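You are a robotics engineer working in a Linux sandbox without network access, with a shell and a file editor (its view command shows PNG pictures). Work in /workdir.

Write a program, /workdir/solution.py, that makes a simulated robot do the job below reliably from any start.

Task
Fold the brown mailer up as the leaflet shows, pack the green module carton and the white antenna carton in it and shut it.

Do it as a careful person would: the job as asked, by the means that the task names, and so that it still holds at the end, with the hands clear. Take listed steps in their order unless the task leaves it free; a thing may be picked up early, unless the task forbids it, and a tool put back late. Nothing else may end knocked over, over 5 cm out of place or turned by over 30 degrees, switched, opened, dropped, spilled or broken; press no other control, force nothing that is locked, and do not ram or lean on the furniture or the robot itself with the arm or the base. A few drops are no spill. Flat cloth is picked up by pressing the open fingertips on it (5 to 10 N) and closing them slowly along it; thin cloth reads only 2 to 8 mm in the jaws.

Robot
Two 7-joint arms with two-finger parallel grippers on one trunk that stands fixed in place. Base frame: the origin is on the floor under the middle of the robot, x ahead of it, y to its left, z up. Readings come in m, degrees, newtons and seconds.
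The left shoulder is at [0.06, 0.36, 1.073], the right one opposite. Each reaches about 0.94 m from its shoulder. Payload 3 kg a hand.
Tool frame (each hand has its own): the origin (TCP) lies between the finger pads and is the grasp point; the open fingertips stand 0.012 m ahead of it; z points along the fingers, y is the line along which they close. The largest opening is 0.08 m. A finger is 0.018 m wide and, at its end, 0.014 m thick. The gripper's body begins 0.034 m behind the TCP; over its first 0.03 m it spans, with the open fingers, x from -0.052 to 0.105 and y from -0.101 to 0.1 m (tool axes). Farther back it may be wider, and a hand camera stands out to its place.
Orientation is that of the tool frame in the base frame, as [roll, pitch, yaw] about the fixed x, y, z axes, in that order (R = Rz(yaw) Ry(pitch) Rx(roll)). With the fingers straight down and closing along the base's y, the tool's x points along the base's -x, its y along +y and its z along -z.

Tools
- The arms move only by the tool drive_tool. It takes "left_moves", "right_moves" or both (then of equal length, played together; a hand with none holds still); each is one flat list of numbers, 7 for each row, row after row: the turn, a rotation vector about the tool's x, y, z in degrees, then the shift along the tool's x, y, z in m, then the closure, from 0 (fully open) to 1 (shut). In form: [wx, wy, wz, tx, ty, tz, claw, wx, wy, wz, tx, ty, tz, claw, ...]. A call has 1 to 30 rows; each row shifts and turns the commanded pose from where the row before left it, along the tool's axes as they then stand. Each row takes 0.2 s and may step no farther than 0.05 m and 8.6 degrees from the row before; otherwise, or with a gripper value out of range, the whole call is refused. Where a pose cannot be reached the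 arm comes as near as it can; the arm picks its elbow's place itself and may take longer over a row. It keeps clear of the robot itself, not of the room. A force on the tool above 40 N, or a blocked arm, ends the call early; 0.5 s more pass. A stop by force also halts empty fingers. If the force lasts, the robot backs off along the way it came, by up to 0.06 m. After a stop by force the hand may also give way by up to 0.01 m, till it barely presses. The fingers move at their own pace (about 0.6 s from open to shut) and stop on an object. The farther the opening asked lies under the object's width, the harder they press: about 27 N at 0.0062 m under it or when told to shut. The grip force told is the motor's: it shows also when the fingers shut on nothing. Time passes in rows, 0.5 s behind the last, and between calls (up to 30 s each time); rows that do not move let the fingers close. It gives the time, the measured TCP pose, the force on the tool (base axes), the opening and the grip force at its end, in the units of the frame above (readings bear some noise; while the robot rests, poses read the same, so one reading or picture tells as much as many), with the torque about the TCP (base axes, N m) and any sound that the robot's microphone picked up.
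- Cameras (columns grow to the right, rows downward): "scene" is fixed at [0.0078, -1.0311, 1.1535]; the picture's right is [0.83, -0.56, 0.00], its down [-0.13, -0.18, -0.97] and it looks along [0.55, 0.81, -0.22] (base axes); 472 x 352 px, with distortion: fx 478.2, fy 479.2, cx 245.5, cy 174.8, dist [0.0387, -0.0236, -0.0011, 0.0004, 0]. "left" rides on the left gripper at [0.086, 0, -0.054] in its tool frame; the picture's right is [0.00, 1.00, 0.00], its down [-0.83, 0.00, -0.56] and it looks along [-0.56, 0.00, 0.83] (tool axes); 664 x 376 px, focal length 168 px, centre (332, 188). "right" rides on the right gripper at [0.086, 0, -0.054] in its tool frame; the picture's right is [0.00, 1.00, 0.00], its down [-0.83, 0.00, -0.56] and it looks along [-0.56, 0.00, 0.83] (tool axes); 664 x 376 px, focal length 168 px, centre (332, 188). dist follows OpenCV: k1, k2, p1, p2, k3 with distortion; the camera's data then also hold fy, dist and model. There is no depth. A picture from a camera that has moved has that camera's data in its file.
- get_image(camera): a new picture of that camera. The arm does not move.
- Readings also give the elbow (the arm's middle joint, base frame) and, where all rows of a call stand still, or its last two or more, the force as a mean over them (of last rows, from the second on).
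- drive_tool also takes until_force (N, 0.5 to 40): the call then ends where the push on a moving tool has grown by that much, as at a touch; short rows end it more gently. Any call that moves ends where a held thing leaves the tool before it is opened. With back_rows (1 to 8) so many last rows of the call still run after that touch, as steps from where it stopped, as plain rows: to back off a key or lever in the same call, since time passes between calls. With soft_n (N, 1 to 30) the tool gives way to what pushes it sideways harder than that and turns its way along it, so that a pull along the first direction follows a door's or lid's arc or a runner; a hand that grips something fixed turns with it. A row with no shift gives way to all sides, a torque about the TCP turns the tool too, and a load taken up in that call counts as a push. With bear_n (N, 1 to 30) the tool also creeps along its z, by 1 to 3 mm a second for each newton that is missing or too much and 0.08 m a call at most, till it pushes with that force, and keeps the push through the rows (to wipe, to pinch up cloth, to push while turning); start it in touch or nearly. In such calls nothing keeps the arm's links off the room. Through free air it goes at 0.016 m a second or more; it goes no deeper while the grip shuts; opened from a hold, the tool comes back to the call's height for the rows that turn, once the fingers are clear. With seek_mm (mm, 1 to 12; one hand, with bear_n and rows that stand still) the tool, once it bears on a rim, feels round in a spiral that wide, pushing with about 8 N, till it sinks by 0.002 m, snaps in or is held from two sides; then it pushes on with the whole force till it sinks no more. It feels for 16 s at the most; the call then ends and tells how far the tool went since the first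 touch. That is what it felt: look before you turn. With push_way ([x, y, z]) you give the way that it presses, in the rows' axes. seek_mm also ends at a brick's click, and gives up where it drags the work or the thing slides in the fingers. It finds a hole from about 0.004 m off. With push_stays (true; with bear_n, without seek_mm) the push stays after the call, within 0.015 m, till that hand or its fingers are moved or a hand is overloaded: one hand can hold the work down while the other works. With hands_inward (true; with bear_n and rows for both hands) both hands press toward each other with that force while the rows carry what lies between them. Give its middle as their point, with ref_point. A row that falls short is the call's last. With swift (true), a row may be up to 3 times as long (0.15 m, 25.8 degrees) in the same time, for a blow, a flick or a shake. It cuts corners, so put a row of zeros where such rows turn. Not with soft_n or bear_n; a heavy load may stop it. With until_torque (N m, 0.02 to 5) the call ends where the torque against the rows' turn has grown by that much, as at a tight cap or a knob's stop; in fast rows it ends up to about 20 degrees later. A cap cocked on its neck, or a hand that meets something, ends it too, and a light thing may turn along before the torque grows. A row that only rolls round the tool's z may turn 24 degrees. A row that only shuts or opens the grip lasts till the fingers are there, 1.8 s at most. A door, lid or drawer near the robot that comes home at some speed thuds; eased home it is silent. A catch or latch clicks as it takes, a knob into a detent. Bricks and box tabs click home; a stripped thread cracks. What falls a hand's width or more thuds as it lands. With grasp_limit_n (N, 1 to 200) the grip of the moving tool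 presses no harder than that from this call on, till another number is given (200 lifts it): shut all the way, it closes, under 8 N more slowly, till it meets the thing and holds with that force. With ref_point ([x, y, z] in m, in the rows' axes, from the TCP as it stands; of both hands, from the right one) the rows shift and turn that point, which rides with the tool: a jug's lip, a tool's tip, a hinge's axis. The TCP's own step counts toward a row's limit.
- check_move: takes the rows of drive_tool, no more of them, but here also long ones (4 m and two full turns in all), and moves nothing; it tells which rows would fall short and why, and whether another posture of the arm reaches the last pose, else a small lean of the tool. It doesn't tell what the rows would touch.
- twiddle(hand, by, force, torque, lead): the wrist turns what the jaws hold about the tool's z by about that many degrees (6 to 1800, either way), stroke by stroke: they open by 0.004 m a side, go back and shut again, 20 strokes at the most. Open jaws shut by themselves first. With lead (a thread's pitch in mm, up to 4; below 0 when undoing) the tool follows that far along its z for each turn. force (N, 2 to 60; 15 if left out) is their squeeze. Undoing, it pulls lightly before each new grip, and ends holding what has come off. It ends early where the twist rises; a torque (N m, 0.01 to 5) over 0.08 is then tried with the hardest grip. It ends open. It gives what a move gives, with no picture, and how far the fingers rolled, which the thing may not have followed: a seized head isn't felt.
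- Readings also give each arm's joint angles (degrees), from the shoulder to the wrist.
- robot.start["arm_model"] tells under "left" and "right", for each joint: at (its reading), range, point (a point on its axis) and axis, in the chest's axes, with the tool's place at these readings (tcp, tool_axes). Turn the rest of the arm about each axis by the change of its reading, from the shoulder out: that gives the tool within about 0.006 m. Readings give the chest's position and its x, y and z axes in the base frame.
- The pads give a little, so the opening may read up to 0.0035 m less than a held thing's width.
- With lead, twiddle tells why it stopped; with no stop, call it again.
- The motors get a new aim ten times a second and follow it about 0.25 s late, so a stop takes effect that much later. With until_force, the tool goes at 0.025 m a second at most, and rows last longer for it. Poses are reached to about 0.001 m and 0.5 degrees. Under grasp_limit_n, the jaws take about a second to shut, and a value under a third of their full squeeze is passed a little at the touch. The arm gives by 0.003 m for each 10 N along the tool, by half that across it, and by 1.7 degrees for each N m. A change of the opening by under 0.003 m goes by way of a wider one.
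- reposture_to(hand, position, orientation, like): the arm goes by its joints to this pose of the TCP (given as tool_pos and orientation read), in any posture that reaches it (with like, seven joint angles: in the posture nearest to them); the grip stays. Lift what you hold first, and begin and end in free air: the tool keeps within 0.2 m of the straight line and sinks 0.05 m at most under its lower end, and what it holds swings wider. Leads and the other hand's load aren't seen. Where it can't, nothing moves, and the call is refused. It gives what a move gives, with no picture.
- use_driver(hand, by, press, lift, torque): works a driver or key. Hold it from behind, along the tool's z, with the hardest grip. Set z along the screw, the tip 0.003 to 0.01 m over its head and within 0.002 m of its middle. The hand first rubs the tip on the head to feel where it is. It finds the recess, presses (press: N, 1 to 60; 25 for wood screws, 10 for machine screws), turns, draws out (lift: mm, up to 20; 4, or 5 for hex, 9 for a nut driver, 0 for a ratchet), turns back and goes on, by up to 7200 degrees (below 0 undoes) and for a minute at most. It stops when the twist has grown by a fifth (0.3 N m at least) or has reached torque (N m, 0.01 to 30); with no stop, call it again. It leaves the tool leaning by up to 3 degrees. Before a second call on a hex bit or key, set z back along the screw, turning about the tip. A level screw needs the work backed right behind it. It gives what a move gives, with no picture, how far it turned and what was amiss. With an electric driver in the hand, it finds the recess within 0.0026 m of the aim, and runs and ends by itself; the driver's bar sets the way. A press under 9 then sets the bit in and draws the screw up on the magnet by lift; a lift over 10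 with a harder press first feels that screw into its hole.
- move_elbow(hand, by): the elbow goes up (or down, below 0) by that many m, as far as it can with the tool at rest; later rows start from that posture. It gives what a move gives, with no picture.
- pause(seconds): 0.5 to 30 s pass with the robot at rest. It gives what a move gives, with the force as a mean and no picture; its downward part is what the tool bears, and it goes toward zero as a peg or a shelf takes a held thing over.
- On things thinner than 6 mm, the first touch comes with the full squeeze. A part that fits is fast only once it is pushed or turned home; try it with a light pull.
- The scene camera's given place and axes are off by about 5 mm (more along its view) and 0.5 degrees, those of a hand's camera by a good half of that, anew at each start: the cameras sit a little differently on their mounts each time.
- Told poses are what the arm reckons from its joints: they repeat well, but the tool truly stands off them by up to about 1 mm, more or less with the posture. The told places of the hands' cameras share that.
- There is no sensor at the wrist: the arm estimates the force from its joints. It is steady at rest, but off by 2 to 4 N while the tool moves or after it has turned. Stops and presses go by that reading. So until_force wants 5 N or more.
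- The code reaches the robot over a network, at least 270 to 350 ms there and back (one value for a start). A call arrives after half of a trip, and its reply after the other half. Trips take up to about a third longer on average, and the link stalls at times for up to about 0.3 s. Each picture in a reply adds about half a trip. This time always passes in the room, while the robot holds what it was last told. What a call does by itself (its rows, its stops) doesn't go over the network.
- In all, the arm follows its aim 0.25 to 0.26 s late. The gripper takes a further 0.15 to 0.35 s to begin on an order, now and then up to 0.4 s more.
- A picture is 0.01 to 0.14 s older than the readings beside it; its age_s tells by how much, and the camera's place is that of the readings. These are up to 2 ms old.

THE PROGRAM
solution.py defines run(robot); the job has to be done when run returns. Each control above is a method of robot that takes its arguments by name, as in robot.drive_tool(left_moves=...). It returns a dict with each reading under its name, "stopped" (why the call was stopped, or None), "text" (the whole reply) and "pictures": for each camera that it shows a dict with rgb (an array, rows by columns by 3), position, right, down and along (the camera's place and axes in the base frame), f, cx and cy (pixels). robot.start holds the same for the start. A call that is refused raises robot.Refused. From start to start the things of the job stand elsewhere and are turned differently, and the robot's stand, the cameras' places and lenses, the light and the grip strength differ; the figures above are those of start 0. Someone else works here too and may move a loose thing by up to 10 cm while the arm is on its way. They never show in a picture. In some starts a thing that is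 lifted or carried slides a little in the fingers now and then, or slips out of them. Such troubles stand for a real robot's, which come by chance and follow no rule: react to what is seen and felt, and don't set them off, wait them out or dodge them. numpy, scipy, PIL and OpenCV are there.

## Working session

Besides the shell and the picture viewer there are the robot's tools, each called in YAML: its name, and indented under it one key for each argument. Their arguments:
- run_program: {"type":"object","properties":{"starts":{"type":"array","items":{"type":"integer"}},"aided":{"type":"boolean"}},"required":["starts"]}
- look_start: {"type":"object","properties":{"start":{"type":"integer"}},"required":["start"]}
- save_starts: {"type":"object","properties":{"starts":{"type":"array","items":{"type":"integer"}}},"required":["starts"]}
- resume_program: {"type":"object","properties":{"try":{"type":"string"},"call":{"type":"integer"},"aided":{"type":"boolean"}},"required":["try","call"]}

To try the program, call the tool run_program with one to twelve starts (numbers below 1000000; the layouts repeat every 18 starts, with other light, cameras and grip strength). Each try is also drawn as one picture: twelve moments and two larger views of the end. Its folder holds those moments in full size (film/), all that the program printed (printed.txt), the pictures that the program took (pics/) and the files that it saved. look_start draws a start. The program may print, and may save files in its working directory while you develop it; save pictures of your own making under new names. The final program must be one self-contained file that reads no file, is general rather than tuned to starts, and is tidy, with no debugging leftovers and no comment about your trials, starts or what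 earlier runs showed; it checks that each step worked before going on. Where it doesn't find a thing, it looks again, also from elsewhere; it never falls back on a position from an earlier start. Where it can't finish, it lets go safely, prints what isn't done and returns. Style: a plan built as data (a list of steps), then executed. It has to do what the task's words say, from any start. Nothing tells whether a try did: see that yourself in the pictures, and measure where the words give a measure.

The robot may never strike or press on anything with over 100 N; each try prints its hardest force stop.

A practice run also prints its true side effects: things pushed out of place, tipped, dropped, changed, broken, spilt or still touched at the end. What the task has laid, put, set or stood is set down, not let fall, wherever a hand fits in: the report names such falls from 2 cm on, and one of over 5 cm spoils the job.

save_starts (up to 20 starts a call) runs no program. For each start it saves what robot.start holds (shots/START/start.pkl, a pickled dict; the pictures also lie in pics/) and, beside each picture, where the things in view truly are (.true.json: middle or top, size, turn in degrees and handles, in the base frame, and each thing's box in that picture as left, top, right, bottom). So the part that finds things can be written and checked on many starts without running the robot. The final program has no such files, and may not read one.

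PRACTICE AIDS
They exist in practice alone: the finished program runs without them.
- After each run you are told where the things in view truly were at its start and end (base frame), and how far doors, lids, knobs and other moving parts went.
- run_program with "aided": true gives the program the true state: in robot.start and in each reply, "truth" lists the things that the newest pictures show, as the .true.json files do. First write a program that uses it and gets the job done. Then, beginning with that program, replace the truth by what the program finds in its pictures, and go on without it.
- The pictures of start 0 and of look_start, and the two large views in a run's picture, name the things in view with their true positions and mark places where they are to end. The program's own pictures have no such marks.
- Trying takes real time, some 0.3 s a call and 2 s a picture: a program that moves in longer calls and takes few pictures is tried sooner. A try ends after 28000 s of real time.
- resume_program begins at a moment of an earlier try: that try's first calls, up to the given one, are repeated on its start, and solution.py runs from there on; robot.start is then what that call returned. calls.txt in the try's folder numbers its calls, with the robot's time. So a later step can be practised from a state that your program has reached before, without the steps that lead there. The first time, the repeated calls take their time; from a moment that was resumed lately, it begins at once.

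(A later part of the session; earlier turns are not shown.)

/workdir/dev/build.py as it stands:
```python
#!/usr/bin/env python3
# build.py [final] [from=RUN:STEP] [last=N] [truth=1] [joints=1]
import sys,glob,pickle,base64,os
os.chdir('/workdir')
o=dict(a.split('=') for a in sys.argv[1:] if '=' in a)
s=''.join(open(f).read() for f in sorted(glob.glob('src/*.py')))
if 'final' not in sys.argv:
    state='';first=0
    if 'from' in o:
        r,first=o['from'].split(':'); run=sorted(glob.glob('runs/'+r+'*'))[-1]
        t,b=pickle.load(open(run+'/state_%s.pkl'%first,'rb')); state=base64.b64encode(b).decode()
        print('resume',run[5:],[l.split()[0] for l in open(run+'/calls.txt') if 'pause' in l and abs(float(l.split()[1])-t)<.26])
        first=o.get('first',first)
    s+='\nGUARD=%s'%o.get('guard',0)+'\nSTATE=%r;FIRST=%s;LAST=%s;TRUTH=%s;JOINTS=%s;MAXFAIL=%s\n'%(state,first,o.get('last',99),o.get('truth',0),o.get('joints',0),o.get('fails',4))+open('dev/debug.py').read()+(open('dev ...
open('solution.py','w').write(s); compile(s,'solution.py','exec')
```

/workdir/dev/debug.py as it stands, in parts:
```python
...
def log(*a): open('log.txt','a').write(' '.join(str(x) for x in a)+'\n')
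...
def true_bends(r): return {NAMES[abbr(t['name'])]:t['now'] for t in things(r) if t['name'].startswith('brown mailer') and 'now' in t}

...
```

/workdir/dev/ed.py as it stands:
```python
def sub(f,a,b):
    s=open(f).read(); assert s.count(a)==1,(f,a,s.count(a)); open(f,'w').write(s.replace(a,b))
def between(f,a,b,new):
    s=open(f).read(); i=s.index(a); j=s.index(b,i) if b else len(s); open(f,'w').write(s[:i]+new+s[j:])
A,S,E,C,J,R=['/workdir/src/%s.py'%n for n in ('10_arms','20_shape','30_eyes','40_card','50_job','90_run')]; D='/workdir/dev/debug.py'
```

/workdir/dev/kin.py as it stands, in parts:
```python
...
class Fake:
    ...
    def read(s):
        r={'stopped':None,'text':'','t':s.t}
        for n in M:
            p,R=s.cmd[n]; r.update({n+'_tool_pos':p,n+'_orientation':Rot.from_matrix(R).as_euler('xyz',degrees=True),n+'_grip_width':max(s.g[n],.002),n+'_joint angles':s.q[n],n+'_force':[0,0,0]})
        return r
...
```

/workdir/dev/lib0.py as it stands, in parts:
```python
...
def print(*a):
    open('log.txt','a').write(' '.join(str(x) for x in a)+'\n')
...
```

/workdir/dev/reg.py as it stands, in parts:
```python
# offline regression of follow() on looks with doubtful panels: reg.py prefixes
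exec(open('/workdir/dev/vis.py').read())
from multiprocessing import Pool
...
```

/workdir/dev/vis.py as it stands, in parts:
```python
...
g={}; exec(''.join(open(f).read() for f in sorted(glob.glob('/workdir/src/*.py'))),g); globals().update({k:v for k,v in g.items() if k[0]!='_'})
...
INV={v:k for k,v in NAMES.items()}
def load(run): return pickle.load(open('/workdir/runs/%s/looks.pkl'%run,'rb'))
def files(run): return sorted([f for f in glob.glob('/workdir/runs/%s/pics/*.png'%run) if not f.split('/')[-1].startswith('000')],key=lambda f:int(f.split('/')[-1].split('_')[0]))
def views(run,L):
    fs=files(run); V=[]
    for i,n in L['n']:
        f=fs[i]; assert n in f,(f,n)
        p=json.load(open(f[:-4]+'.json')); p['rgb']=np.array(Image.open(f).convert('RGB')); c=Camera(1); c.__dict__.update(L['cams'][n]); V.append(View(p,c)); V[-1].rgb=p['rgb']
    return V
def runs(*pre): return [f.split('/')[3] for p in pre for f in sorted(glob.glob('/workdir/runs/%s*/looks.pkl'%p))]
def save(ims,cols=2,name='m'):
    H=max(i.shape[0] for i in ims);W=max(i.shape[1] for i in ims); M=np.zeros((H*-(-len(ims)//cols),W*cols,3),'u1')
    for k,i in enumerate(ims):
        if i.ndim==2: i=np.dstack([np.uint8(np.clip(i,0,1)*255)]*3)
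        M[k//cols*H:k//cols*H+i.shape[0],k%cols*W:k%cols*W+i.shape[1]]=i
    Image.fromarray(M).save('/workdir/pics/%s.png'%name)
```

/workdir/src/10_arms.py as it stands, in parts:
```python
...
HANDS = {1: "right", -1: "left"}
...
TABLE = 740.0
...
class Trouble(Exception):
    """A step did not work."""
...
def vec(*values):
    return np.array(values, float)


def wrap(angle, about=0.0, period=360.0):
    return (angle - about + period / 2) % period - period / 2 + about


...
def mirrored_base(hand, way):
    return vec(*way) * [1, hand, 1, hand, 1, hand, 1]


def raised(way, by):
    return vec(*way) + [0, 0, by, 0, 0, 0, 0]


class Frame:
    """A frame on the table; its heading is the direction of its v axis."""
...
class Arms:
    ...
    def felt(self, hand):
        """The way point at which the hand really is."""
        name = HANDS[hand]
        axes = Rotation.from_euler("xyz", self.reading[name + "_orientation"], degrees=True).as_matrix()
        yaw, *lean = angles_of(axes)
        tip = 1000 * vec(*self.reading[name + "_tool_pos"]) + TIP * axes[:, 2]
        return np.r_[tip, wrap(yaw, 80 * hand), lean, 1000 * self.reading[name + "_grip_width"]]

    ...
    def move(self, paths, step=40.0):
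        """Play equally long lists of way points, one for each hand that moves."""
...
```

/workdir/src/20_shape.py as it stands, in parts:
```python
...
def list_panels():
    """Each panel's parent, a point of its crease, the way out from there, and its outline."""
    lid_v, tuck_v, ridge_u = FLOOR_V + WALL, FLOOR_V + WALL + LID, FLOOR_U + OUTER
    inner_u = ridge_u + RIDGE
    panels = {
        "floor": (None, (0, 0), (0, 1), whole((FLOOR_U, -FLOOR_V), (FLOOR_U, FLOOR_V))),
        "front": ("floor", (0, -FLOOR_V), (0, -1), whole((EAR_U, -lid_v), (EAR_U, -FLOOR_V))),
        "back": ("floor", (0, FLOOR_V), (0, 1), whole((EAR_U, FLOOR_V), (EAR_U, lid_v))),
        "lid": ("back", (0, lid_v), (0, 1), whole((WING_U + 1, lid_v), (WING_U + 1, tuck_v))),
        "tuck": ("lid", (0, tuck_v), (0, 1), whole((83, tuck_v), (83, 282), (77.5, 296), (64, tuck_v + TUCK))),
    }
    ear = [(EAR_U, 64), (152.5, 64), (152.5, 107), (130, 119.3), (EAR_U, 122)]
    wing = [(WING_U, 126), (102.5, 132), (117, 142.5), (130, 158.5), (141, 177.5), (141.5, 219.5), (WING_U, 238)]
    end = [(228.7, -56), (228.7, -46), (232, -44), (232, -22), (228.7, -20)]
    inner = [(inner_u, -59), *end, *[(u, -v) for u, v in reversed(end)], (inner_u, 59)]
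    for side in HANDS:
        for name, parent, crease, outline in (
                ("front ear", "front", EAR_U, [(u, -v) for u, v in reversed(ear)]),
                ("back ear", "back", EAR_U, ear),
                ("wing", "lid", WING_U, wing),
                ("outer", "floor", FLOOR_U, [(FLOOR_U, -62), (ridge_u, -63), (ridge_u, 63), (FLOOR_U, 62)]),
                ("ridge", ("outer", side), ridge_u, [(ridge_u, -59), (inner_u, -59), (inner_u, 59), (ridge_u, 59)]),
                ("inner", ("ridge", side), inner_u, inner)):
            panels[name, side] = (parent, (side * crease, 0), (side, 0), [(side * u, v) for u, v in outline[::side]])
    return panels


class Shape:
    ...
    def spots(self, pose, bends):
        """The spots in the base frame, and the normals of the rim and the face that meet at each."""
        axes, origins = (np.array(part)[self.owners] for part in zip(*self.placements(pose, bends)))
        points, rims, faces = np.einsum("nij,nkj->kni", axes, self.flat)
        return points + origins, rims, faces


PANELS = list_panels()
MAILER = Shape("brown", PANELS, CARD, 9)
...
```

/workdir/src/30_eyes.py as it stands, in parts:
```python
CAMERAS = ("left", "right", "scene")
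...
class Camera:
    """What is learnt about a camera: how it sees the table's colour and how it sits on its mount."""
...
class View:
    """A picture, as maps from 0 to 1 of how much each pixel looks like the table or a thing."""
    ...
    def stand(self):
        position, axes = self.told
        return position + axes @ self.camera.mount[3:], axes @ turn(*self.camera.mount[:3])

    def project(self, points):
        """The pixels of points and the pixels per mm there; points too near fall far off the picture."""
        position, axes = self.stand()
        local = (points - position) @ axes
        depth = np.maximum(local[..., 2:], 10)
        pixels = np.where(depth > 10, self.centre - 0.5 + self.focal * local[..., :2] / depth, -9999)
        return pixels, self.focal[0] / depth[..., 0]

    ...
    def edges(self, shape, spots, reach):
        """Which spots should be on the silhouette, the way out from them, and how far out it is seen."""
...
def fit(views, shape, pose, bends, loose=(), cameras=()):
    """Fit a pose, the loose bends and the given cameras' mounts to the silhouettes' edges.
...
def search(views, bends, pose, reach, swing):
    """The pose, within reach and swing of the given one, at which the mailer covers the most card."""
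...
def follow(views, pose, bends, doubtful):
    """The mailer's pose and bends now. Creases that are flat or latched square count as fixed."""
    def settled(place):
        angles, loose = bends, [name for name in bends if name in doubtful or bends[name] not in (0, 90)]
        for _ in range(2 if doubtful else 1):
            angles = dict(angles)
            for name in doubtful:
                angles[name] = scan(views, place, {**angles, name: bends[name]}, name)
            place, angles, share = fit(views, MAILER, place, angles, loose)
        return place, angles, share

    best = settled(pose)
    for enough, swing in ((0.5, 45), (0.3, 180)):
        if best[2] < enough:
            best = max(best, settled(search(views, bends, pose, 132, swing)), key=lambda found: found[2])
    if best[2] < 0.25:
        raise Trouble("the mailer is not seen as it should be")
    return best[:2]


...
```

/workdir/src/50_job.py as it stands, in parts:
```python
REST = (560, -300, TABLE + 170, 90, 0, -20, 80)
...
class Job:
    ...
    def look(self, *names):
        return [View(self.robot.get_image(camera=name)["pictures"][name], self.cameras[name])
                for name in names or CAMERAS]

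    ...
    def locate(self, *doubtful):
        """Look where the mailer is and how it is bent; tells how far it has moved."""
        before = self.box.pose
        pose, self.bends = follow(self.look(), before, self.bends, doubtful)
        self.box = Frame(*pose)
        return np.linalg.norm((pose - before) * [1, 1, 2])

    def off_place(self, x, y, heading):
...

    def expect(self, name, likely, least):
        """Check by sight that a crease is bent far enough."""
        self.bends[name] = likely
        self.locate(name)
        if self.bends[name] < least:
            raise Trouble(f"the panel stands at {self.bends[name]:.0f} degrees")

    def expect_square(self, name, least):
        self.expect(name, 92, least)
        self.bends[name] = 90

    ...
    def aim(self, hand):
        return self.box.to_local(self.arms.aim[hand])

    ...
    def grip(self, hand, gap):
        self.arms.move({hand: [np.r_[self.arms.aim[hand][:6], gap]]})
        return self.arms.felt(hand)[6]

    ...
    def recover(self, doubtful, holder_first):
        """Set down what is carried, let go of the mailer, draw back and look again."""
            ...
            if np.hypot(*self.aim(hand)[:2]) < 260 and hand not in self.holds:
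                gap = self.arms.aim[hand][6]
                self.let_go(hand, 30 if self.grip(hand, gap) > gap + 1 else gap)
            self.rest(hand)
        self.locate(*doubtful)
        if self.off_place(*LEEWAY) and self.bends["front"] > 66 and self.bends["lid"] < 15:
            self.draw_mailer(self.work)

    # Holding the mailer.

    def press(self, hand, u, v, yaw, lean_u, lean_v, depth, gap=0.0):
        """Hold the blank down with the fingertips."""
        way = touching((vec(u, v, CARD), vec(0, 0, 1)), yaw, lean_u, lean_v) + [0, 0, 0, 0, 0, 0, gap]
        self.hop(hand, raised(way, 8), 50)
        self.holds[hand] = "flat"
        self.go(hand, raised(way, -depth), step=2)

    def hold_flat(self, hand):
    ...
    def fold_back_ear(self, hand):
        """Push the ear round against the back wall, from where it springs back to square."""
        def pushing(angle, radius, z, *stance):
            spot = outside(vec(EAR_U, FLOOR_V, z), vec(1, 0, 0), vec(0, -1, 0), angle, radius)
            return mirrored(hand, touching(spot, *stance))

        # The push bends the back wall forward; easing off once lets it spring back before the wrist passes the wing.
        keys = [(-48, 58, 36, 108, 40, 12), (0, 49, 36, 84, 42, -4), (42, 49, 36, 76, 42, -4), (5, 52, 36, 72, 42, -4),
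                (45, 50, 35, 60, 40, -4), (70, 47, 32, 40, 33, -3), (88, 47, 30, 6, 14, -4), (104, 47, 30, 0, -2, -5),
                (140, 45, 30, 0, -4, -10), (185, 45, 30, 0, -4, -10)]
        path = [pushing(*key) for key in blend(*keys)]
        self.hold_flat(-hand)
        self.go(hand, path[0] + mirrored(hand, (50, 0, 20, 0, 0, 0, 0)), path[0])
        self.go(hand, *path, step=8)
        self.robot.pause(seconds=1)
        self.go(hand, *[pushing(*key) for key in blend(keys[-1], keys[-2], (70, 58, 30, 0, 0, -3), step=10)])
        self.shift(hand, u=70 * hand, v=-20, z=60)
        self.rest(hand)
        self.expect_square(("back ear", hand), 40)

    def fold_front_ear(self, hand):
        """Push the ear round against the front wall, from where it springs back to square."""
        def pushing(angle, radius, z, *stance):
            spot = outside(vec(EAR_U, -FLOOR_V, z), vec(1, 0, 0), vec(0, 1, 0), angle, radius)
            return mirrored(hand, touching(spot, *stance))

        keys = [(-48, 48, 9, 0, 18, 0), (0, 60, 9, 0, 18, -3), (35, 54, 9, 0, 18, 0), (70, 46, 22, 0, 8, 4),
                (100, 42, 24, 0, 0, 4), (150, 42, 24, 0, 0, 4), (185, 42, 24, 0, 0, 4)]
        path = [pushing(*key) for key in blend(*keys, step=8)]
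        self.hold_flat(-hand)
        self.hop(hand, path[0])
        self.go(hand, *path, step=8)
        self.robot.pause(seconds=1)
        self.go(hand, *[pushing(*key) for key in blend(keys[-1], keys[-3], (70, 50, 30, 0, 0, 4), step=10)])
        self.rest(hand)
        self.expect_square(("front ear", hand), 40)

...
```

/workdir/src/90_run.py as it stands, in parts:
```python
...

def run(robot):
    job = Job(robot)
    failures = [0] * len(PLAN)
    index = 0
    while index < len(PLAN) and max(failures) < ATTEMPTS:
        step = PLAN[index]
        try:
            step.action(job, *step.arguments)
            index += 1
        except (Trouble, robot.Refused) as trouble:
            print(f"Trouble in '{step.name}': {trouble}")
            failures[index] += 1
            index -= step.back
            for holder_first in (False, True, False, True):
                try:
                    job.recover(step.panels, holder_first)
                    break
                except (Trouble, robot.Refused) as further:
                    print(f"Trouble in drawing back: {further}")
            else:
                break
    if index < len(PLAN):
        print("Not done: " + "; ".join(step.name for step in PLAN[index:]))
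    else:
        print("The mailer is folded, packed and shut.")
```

```bash
cd /workdir && grep -n -B14 FAIL runs/077_start2029/log.txt | cut -c1-200; cat dev/vis.py | head -60; ls runs/076_start2029/pics/*.png | xargs -n1 basename | tr '\n' ' '
```

```text
56-134.6 L 66 20 50 -180 -14 29 0 | 
57-136.1 L 66 20 19 -180 -14 29 0 | 
58-138.7 L 66 20 1 -180 -14 29 0 err [0.3 0.2 6.3] | 
59-141.0 R 58 -140 3 0 0 2 0 | 
60-142.3 R 58 -140 2 0 0 2 0 | 
61-143.5 R 58 -138 1 0 0 2 0 | 
62-144.5 R 58 -137 1 0 0 2 0 | 
63-145.6 R 58 -136 1 0 0 2 0 | 
64-146.6 R 58 -134 1 0 0 2 0 | 
65-147.6 R 58 -133 1 0 0 2 0 | 
66-148.7 R 58 -132 1 0 0 2 0 err [ 0.3 -1.4  0.1] | 
67-149.8 R 58 -131 1 0 0 2 0 err [ 0.4 -2.5 -0. ] | 
68-153.4 R 58 -106 47 0 0 2 0 L 66 16 1 -180 -14 29 0 err [0.5 4.8 6.5] | box=(467,16,741,-1,0) fw=17
69-155.7 R 58 -150 47 0 0 2 0 L 66 19 3 -180 -14 29 0 err [0.4 1.7 4.5] | 
70:FAIL Trouble("the flap's edge slipped off the fingers") [[21, 46, 18, 102, 19, 51, -160], [45, 13, 6, 153, 1, 15, 50]]
# offline replay of recorded vision calls
import sys,glob,pickle,time,numpy as np
from PIL import Image
import json
g={}; exec(''.join(open(f).read() for f in sorted(glob.glob('/workdir/src/*.py'))),g); globals().update({k:v for k,v in g.items() if k[0]!='_'})
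src=open('/workdir/dev/debug.py').read()
for a,b in (('def things','_last='),('PIV=','LOOKS=')): exec(src[src.index(a):src.index(b)])
np.set_printoptions(precision=1,suppress=True,linewidth=200)
INV={v:k for k,v in NAMES.items()}
def load(run): return pickle.load(open('/workdir/runs/%s/looks.pkl'%run,'rb'))
def files(run): return sorted([f for f in glob.glob('/workdir/runs/%s/pics/*.png'%run) if not f.split('/')[-1].startswith('000')],key=lambda f:int(f.split('/')[-1].split('_')[0]))
def views(run,L):
    fs=files(run); V=[]
    for i,n in L['n']:
        f=fs[i]; assert n in f,(f,n)
        p=json.load(open(f[:-4]+'.json')); p['rgb']=np.array(Image.open(f).convert('RGB')); c=Camera(1); c.__dict__.update(L['cams'][n]); V.append(View(p,c)); V[-1].rgb=p['rgb']
    return V
def runs(*pre): return [f.split('/')[3] for p in pre for f in sorted(glob.glob('/workdir/runs/%s*/looks.pkl'%p))]
def save(ims,cols=2,name='m'):
    H=max(i.shape[0] for i in ims);W=max(i.shape[1] for i in ims); M=np.zeros((H*-(-len(ims)//cols),W*cols,3),'u1')
    for k,i in enumerate(ims):
        if i.ndim==2: i=np.dstack([np.uint8(np.clip(i,0,1)*255)]*3)
        M[k//cols*H:k//cols*H+i.shape[0],k%cols*W:k%cols*W+i.shape[1]]=i
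    Image.fromarray(M).save('/workdir/pics/%s.png'%name)
000_left.png 000_right.png 000_scene.png 005_left.png 006_right.png 009_left.png 010_right.png 013_left.png 014_right.png 015_scene.png 016_left.png 018_right.png 019_scene.png 023_right.png 042_left.png 043_right.png 044_scene.png 053_left.png 054_right.png 055_scene.png 056_left.png 057_right.png 058_scene.png 060_left.png 061_right.png 063_scene.png 118_left.png 119_right.png 120_scene.png 135_left.png 136_right.png 137_scene.png 150_left.png 151_right.png 152_scene.png 163_left.png 164_right.png 166_scene.png 176_left.png 177_right.png 178_scene.png 195_left.png 196_right.png 197_scene.png 
```

```bash
cd /workdir && cat > /tmp/r.py <<'E'
exec(open('/workdir/dev/vis.py').read())
run='076_start2029'; fs=files(run); C={n:Camera(2 if n=='scene' else 1) for n in CAMERAS}
def V(*idx):
    o=[]
    for i in idx:
        f=[f for f in fs if int(f.split('/')[-1][:3])==i][0]; n=f.split('_')[-1][:-4]
        p=json.load(open(f[:-4]+'.json')); p['rgb']=np.array(Image.open(f).convert('RGB')); o.append(View(p,C[n])); o[-1].rgb=p['rgb']
    return o
b={n:0. for n in PANELS}
vs=V(5,6,9,10,13,14,15)
pose=fit(vs,MAILER,search(vs[2:],b,vec(560,0,0),288,180),b)[0]
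pose,_,sh=fit(vs,MAILER,pose,b,cameras=list(C.values())); print(pose,sh)
_fit=g['fit']
def f2(*a,**k):
    r=_fit(*a,**k); print('    fit',r[0],'%.2f'%r[2],{INV[k]:round(v) for k,v in r[1].items() if v}); return r
g['fit']=f2
pose=vec(470,0,0)
def L(ids,*d):
    global pose,b
    print(ids,d); pose,b=follow(V(*ids),pose,b,d)
L((53,54,55)); L((60,61,63)); b['front']=50;b['back']=35; L((118,119,120),'back')
b.update({('back ear',s):-20 for s in HANDS});b['back']=91; L((135,136,137),'back')
b.update({('front ear',s):-20 for s in HANDS});b['front']=91; L((150,151,152),'front')
for ids,k in (((163,164,166),('back ear',1)),((176,177,178),('front ear',1)),((195,196,197),('back ear',-1))):
    b[k]=92; P,B=pose,dict(b); L(ids,k); b[k]=90
def ov(v,pose,b,k=2):
    im=cv2.resize(v.rgb,None,fx=k,fy=k); sp=MAILER.spots(pose,b); ch,n,seen=v.edges(MAILER,sp,2); px=v.project(sp[0][ch])[0]
    for p,s in zip(px,seen): cv2.circle(im,tuple(np.int32((p+.5)*k)),2,(255,0,0) if np.isnan(s) else (0,255,0),-1)
    print(len(ch),np.isfinite(seen).sum())
    return im
vs=V(195,196,197); p,bb,_=_fit(vs,MAILER,P,B,[n for n in B if B[n] not in (0,90)])
save([ov(v,p,bb)[150:,200:1100] for v in vs])
E
python3 /tmp/r.py
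```

```text
[489.3  59.8  -8.1] 0.8743047830923248
(53, 54, 55) ()
    fit [464.   19.4  -0.4] 0.85 {}
(60, 61, 63) ()
    fit [464.2  18.9  -0.4] 0.85 {}
(118, 119, 120) ('back',)
    fit [466.7  19.7  -0.1] 0.68 {'fw': 50, 'bw': 32}
    fit [466.8  19.7  -0.1] 0.68 {'fw': 50, 'bw': 32}
(135, 136, 137) ('back',)
    fit [466.3  19.8  -0.3] 0.75 {'fw': 49, 'bw': 92, 'rbe': -20, 'lbe': -17}
    fit [466.3  19.6  -0.3] 0.75 {'fw': 49, 'bw': 92, 'rbe': -20, 'lbe': -17}
(150, 151, 152) ('front',)
    fit [470.1  19.5   0.6] 0.71 {'fw': 92, 'bw': 91, 'rfe': -25, 'rbe': -20, 'lfe': -24, 'lbe': -18}
    fit [470.1  19.6   0.6] 0.71 {'fw': 91, 'bw': 91, 'rfe': -24, 'rbe': -20, 'lfe': -24, 'lbe': -18}
(163, 164, 166) (('back ear', 1),)
    fit [470.   21.8   0.5] 0.42 {'fw': 91, 'bw': 93, 'rfe': -24, 'rbe': 92, 'lfe': -25, 'lbe': -23}
    fit [470.   21.7   0.5] 0.42 {'fw': 91, 'bw': 93, 'rfe': -24, 'rbe': 92, 'lfe': -25, 'lbe': -27}
    fit [470.   21.8   0.5] 0.42 {'fw': 91, 'bw': 93, 'rfe': -24, 'rbe': 92, 'lfe': -25, 'lbe': -23}
    fit [470.   21.7   0.5] 0.42 {'fw': 91, 'bw': 93, 'rfe': -24, 'rbe': 92, 'lfe': -25, 'lbe': -27}
(176, 177, 178) (('front ear', 1),)
    fit [469.8  21.5   0.4] 0.43 {'fw': 75, 'bw': 93, 'rfe': 90, 'rbe': 90, 'lfe': -24, 'lbe': -33}
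    fit [469.9  21.6   0.4] 0.42 {'fw': 75, 'bw': 93, 'rfe': 90, 'rbe': 90, 'lfe': -24, 'lbe': -38}
    fit [469.8  21.5   0.4] 0.43 {'fw': 75, 'bw': 93, 'rfe': 90, 'rbe': 90, 'lfe': -24, 'lbe': -33}
    fit [469.9  21.6   0.4] 0.42 {'fw': 75, 'bw': 93, 'rfe': 90, 'rbe': 90, 'lfe': -24, 'lbe': -38}
(195, 196, 197) (('back ear', -1),)
    fit [470.   19.5   0.5] 0.28 {'fw': 78, 'bw': 85, 'rfe': 90, 'rbe': 90, 'lfe': -24, 'lbe': 68}
    fit [469.9  19.5   0.5] 0.29 {'fw': 78, 'bw': 84, 'rfe': 90, 'rbe': 90, 'lfe': -24, 'lbe': 56}
    fit [470.   19.5   0.5] 0.28 {'fw': 78, 'bw': 85, 'rfe': 90, 'rbe': 90, 'lfe': -24, 'lbe': 68}
    fit [469.9  19.5   0.5] 0.29 {'fw': 78, 'bw': 84, 'rfe': 90, 'rbe': 90, 'lfe': -24, 'lbe': 56}
    fit [ 469.7   19.5 -179.5] 0.21 {'fw': 66, 'bw': 84, 'rfe': 90, 'rbe': 90, 'lfe': -22, 'lbe': 15}
    fit [ 469.8   19.5 -179.6] 0.29 {'fw': 66, 'bw': 79, 'rfe': 90, 'rbe': 90, 'lfe': -5, 'lbe': 103}
310 114
111 51
253 48
```

View /workdir/pics/m.png

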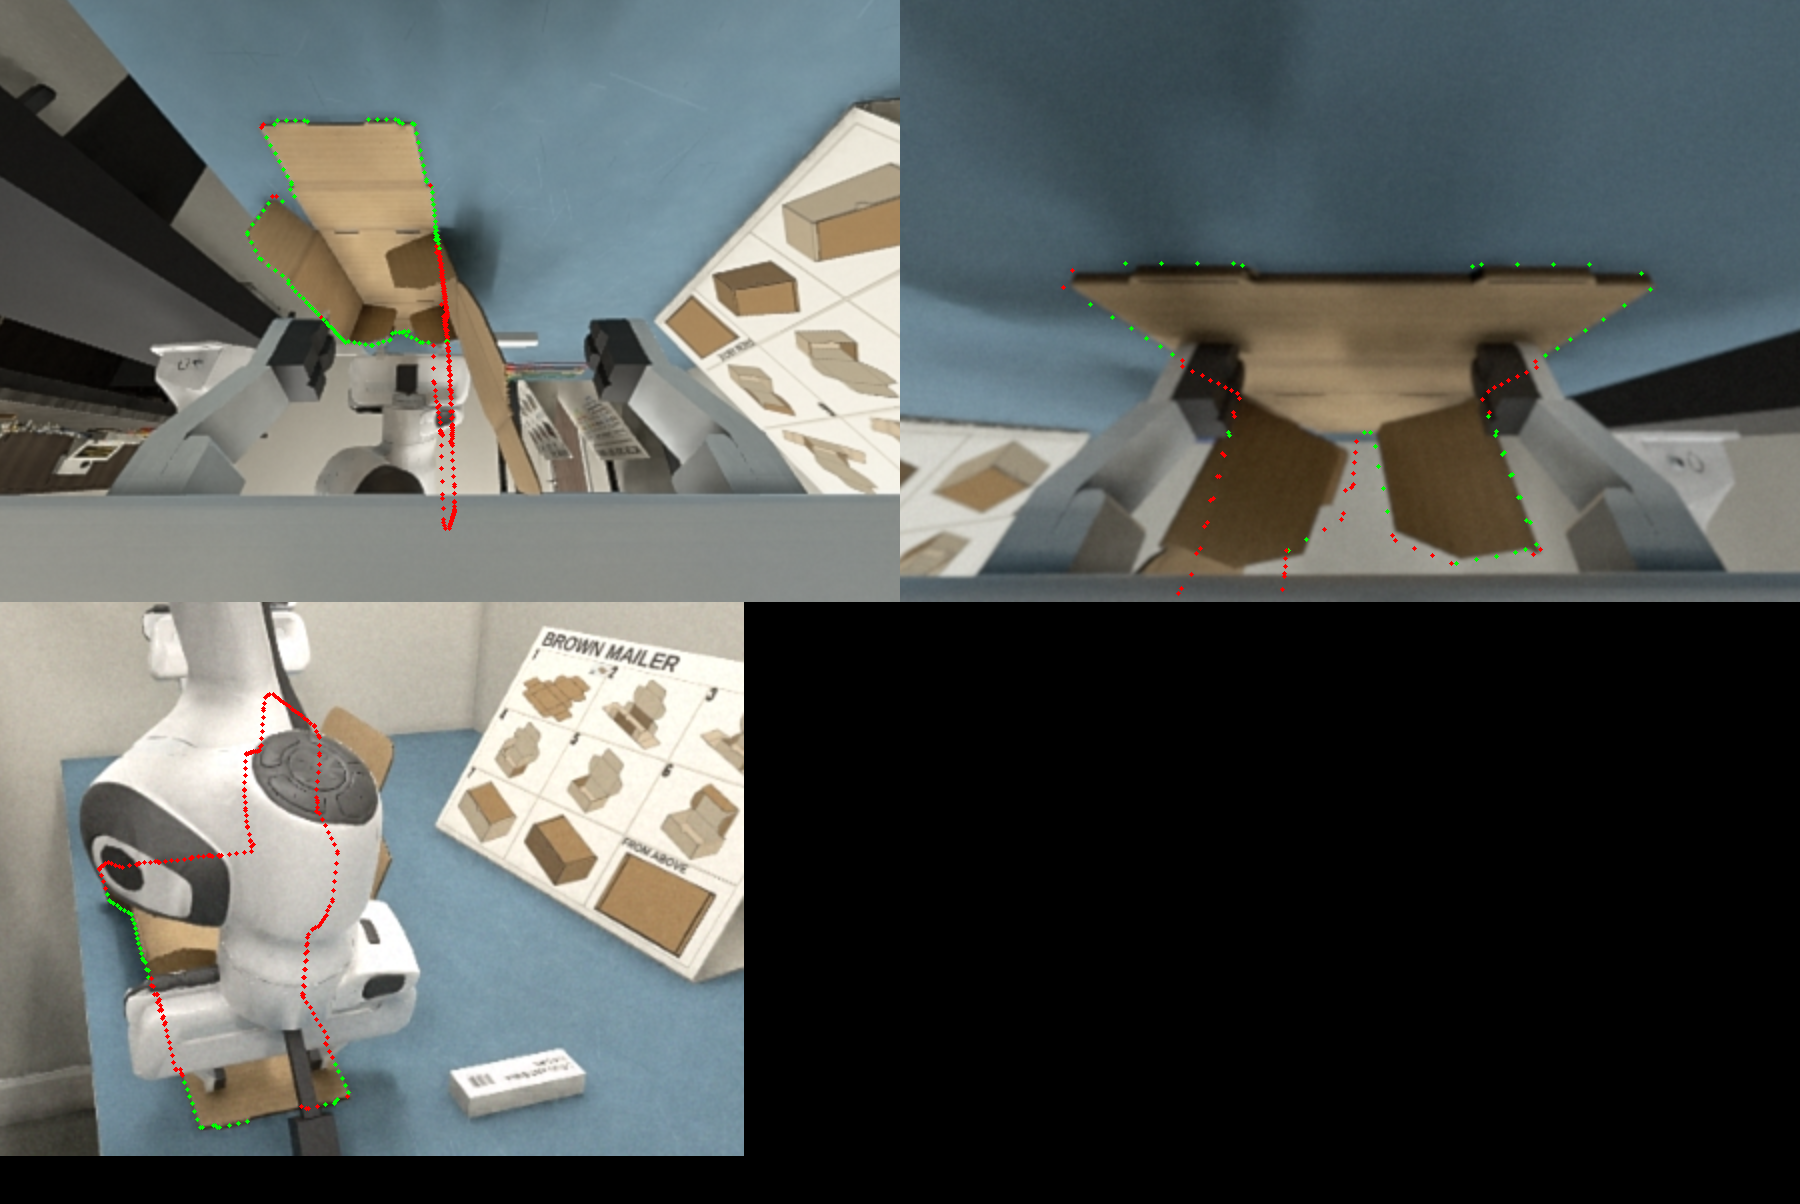

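```bash
cd /workdir && cat dev/reg.py; nproc; cat > /tmp/sh.py <<'E'
import glob,re,collections,numpy as np
D=collections.defaultdict(list)
for f in sorted(glob.glob('/workdir/runs/0[67]*/log.txt')):
    if f.split('/')[3][:3]<'066': continue
    s=0
    for l in open(f):
        if l.startswith('STEP'): s=l.split(' ',2)[2].rsplit(' ',1)[0]
        m=re.search(r'see#(\d+) \[(.*?)\] (\S+)',l)
        if m: D[s].append(float(m[3]))
for k,v in D.items(): print(k,len(v),np.percentile(v,[0,10,50]).round(2))
E
python3 /tmp/sh.py; ls -d runs/06[5-9]* runs/07[0-4]* | cut -c6-8 | uniq -c | tr '\n' ' '
```

```text
# offline regression of follow() on looks with doubtful panels: reg.py prefixes
exec(open('/workdir/dev/vis.py').read())
from multiprocessing import Pool
def one(a):
    run,i=a; L=load(run)[i]; V=views(run,L); tb=true_bends({'truth':L['truth']})
    try: p,b=follow(V,*L['a'])
    except Trouble: return [('lost',0,0,run,i)]
    return [(INV[k],b[k],tb.get(k,97 if 'ear' in k[0] else np.nan),run,i) for k in L['a'][2]]
cv2.setNumThreads(1)
jobs=[(r,i) for r in runs(*sys.argv[1:]) for i,L in enumerate(load(r)) if L['fn']=='follow' and L['a'][2]]
out={}
for k,a,t,run,i in sum(Pool(4).map(one,jobs),[]): out.setdefault(k,[]).append('%d/%d(%s:%d)'%(a,t,run[1:3]+'_'+run[9:],i) if abs(a-t)>13 else '.')
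for k,v in out.items(): print(k,''.join(v))
2
make room 3 [0.92 0.92 0.94]
lay the blank square 120 [0.64 0.74 0.81]
raise the front wall 39 [0.66 0.76 0.8 ]
raise the back wall 36 [0.61 0.64 0.7 ]
fold the back wall 36 [0.57 0.69 0.76]
fold the front wall 42 [0.56 0.68 0.76]
fold the right back ear 37 [0.44 0.51 0.72]
fold the right front ear 37 [0.45 0.64 0.75]
fold the left back ear 40 [0.41 0.55 0.6 ]
fold the left front ear 37 [0.4  0.55 0.6 ]
set the back wall upright 37 [0.61 0.72 0.83]
lock the right side wall 93 [0.4  0.56 0.78]
lock the left side wall 81 [0.53 0.63 0.73]
pack the green module carton 77 [0.59 0.68 0.73]
pack the white antenna carton 69 [0.49 0.53 0.65]
fold the tuck flap 66 [0.6  0.68 0.8 ]
fold the right wing 42 [0.68 0.76 0.8 ]
fold the left wing 66 [0.61 0.71 0.8 ]
shut the lid 69 [0.6  0.68 0.77]
press the lid home 64 [0.57 0.8  0.85]
      4 065       4 066       4 067       1 068       8 069       8 070       1 071       1 072       1 073      12 074 
```

```bash
cd /workdir && cat > /tmp/r2.py <<'E'
exec(open('/workdir/dev/vis.py').read())
from multiprocessing import Pool
def one(a):
    run,i=a; L=load(run)[i]; V=views(run,L); tb=true_bends({'truth':L['truth']}); pose,b,d=L['a']; k=d[0]; par=PANELS[k][0]; o=[]
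    for dd in (d,(par,k)):
        try: p,bb=follow(V,pose,b,dd); sh=fit(V,MAILER,p,bb)[2]; o+=[bb[par],bb[k],sh]
        except Trouble: o+=[np.nan]*3
    return INV[k],run,i,tb.get(par,np.nan),tb.get(k,np.nan),*o
cv2.setNumThreads(1)
jobs=[(r,i) for r in runs(*sys.argv[1:]) for i,L in enumerate(load(r)) if L['fn']=='follow' and len(L['a'][2])==1 and 'ear' in L['a'][2][0][0]]
R=Pool(2).map(one,jobs)
for k in ('rbe','rfe','lbe','lfe'):
    r=[x for x in R if x[0]==k]; A=np.array([x[3:] for x in r],float)
    print(k,len(A),'true wall',np.nanpercentile(A[:,0],[0,50,100]),'wall err old',np.nanpercentile(abs(A[:,2]-A[:,0]),[50,90,100]),'new',np.nanpercentile(abs(A[:,5]-A[:,0]),[50,90,100]),'ear old',np.nanpercentile(A[:,3],[0,10,50]),'new',np.nanpercentile(A[:,6],[0,10,50]),'share',100*np.percentile(A[:,4],[0,10]),100*np.percentile(A[:,7],[0,10]))
E
time OMP_NUM_THREADS=1 OPENBLAS_NUM_THREADS=1 python3 /tmp/r2.py 069 070 074
```

```text
rbe 28 true wall [70.4 72.2 75.3] wall err old [ 0.1  0.2 24.4] new [0.1 0.2 0.3] ear old [89.2 90.2 92.1] new [84.5 89.6 91.3] share [43.7 57. ] [56.2 63.5]
rfe 28 true wall [73.6 75.7 77.5] wall err old [0.6 1.9 2.3] new [0.6 2.  3.3] ear old [73.3 86.1 91.4] new [75.1 86.1 91.4] share [44.2 64.7] [44.8 64. ]
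lbe 28 true wall [68.9 69.4 73. ] wall err old [ 0.2  0.4 30.9] new [0.1 0.3 0.5] ear old [89.9 90.7 98. ] new [67.9 90.7 97.9] share [41.7 54.5] [54.6 55.3]
lfe 28 true wall [73.3 74.2 75.1] wall err old [0.7 1.7 2. ] new [0.7 1.7 2. ] ear old [65.9 70.  93. ] new [64.5 71.1 93.8] share [39.8 55.3] [39.8 54.5]
real	2m21.590s
user	4m11.550s
sys	0m0.756s
```

```bash
cd /workdir && cat > /tmp/e.py <<'E'
exec(open('dev/ed.py').read())
sub(E,'''    for enough, swing in ((0.5, 45), (0.3, 180)):
        if best[2] < enough:
            best = max(best, settled(search(views, bends, pose, 132, swing)), key=lambda found: found[2])
''','''    # Much of the mailer is symmetrical, so another place has to fit clearly better than the known one.
    for enough, swing, lead in ((0.5, 45, 0.06), (0.3, 180, 0.25)):
        if best[2] < enough:
            other = settled(search(views, bends, pose, 132, swing))
            best = other if other[2] > best[2] + lead else best
''')
sub(J,'''        before = self.box.pose
        pose, self.bends = follow(self.look(), before, self.bends, doubtful)
        self.box = Frame(*pose)
        return np.linalg.norm((pose - before) * [1, 1, 2])
''','''        pose, bends = follow(self.look(), self.box.pose, self.bends, doubtful)
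        moved = np.linalg.norm([*(pose - self.box.pose)[:2], 2 * wrap(pose[2] - self.box.heading)])
        if self.holds and moved > 35:
            raise Trouble("the mailer is not seen where the hand holds it")
        self.box, self.bends = Frame(*pose), bends
        return moved
''')
sub(J,'''    def expect(self, name, likely, least):
        """Check by sight that a crease is bent far enough."""
        self.bends[name] = likely
        self.locate(name)
''','''    def expect(self, name, likely, least, *disturbed):
        """Check by sight that a crease is bent far enough, and see how the creases disturbed by that stand."""
        self.bends[name] = likely
        self.locate(*disturbed, name)
''')
sub(J,'''    def expect_square(self, name, least):
        self.expect(name, 92, least)
''','''    def expect_square(self, name, least, *disturbed):
        self.expect(name, 92, least, *disturbed)
''')
sub(J,'self.expect_square(("back ear", hand), 40)','self.expect_square(("back ear", hand), 40, "back")')
sub(J,'self.expect_square(("front ear", hand), 40)','self.expect_square(("front ear", hand), 40, "front")')
sub(J,'''    # Holding the mailer.
''','''    def withdraw(self):
        """Where drawing back fails: open each hand, lift it above the lid and take it out to its side."""
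        for hand in (*HANDS, *HANDS):
            with suppress(Trouble, self.robot.Refused):
                self.grip(hand, min(self.arms.felt(hand)[6] + 20, 80))
                up = self.arms.aim[hand].copy()
                up[2] = TABLE + 270
                self.arms.move({hand: [up, raised(mirrored_base(hand, REST), 100)]}, 20)
        self.holds.clear()
        self.carried.clear()

    # Holding the mailer.
''')
sub(R,'''            for holder_first in (False, True, False, True):
                try:
                    job.recover(step.panels, holder_first)
                    break
                except (Trouble, robot.Refused) as further:
                    print(f"Trouble in drawing back: {further}")
            else:
                break
''','''            if not draw_back(job, step.panels):
                break
''')
sub(R,'''def run(robot):
''','''def draw_back(job, panels):
    """Get the hands clear after trouble; tells whether the work can go on."""
    for attempt in range(5):
        if attempt == 4:
            job.withdraw()
        try:
            job.recover(panels, holder_first=attempt % 2 == 1)
            return True
        except (Trouble, job.robot.Refused) as trouble:
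            print(f"Trouble in drawing back: {trouble}")
    return False


def run(robot):
''')
E
python3 /tmp/e.py; sed -i "s/L(ids,k); b\[k\]=90/L(ids,PANELS[k][0],k); b[k]=90/" /tmp/r.py; python3 /tmp/r.py | tail -14; cat dev/exp.py
```

```text
    fit [470.1  19.5   0.6] 0.71 {'fw': 92, 'bw': 91, 'rfe': -25, 'rbe': -20, 'lfe': -24, 'lbe': -18}
    fit [470.1  19.6   0.6] 0.71 {'fw': 91, 'bw': 91, 'rfe': -24, 'rbe': -20, 'lfe': -24, 'lbe': -18}
(163, 164, 166) ('back', ('back ear', 1))
    fit [470.   21.    0.4] 0.70 {'fw': 91, 'bw': 71, 'rfe': -24, 'rbe': 91, 'lfe': -25, 'lbe': -21}
    fit [470.   20.9   0.4] 0.70 {'fw': 91, 'bw': 71, 'rfe': -24, 'rbe': 91, 'lfe': -25, 'lbe': -21}
(176, 177, 178) ('front', ('front ear', 1))
    fit [470.2  21.1   0.3] 0.71 {'fw': 75, 'bw': 75, 'rfe': 91, 'rbe': 90, 'lfe': -25, 'lbe': -20}
    fit [470.2  21.2   0.2] 0.71 {'fw': 75, 'bw': 75, 'rfe': 91, 'rbe': 90, 'lfe': -25, 'lbe': -20}
(195, 196, 197) ('back', ('back ear', -1))
    fit [470.1  19.9   0.5] 0.56 {'fw': 78, 'bw': 68, 'rfe': 90, 'rbe': 90, 'lfe': -24, 'lbe': 97}
    fit [470.1  19.9   0.5] 0.57 {'fw': 78, 'bw': 68, 'rfe': 90, 'rbe': 90, 'lfe': -24, 'lbe': 90}
234 221
121 82
262 94

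ATTEMPTS=20
DROPS={16:[150,112,60],17:[125,106,99,92,68]}
_go=Job.go
def go(s,hand,*ways,step=40.):
    if CUR[0] in DROPS and DROPS[CUR[0]] and len(ways)==2 and abs(ways[0][0])==200 and ways[0][2]==88:
        u=DROPS[CUR[0]].pop(0)*hand; a,b=ways; w=a+(b-a)*(u-a[0])/(b[0]-a[0]); _go(s,hand,a,w,step=step)
        log('DROP',u); s.grip(hand,s.felt(hand)[6]+6); s.grip(hand,0); raise Trouble('dropped')
    _go(s,hand,*ways,step=step)
Job.go=go
```

```bash
cd /workdir && python3 dev/build.py
```

```text
(no output)
```

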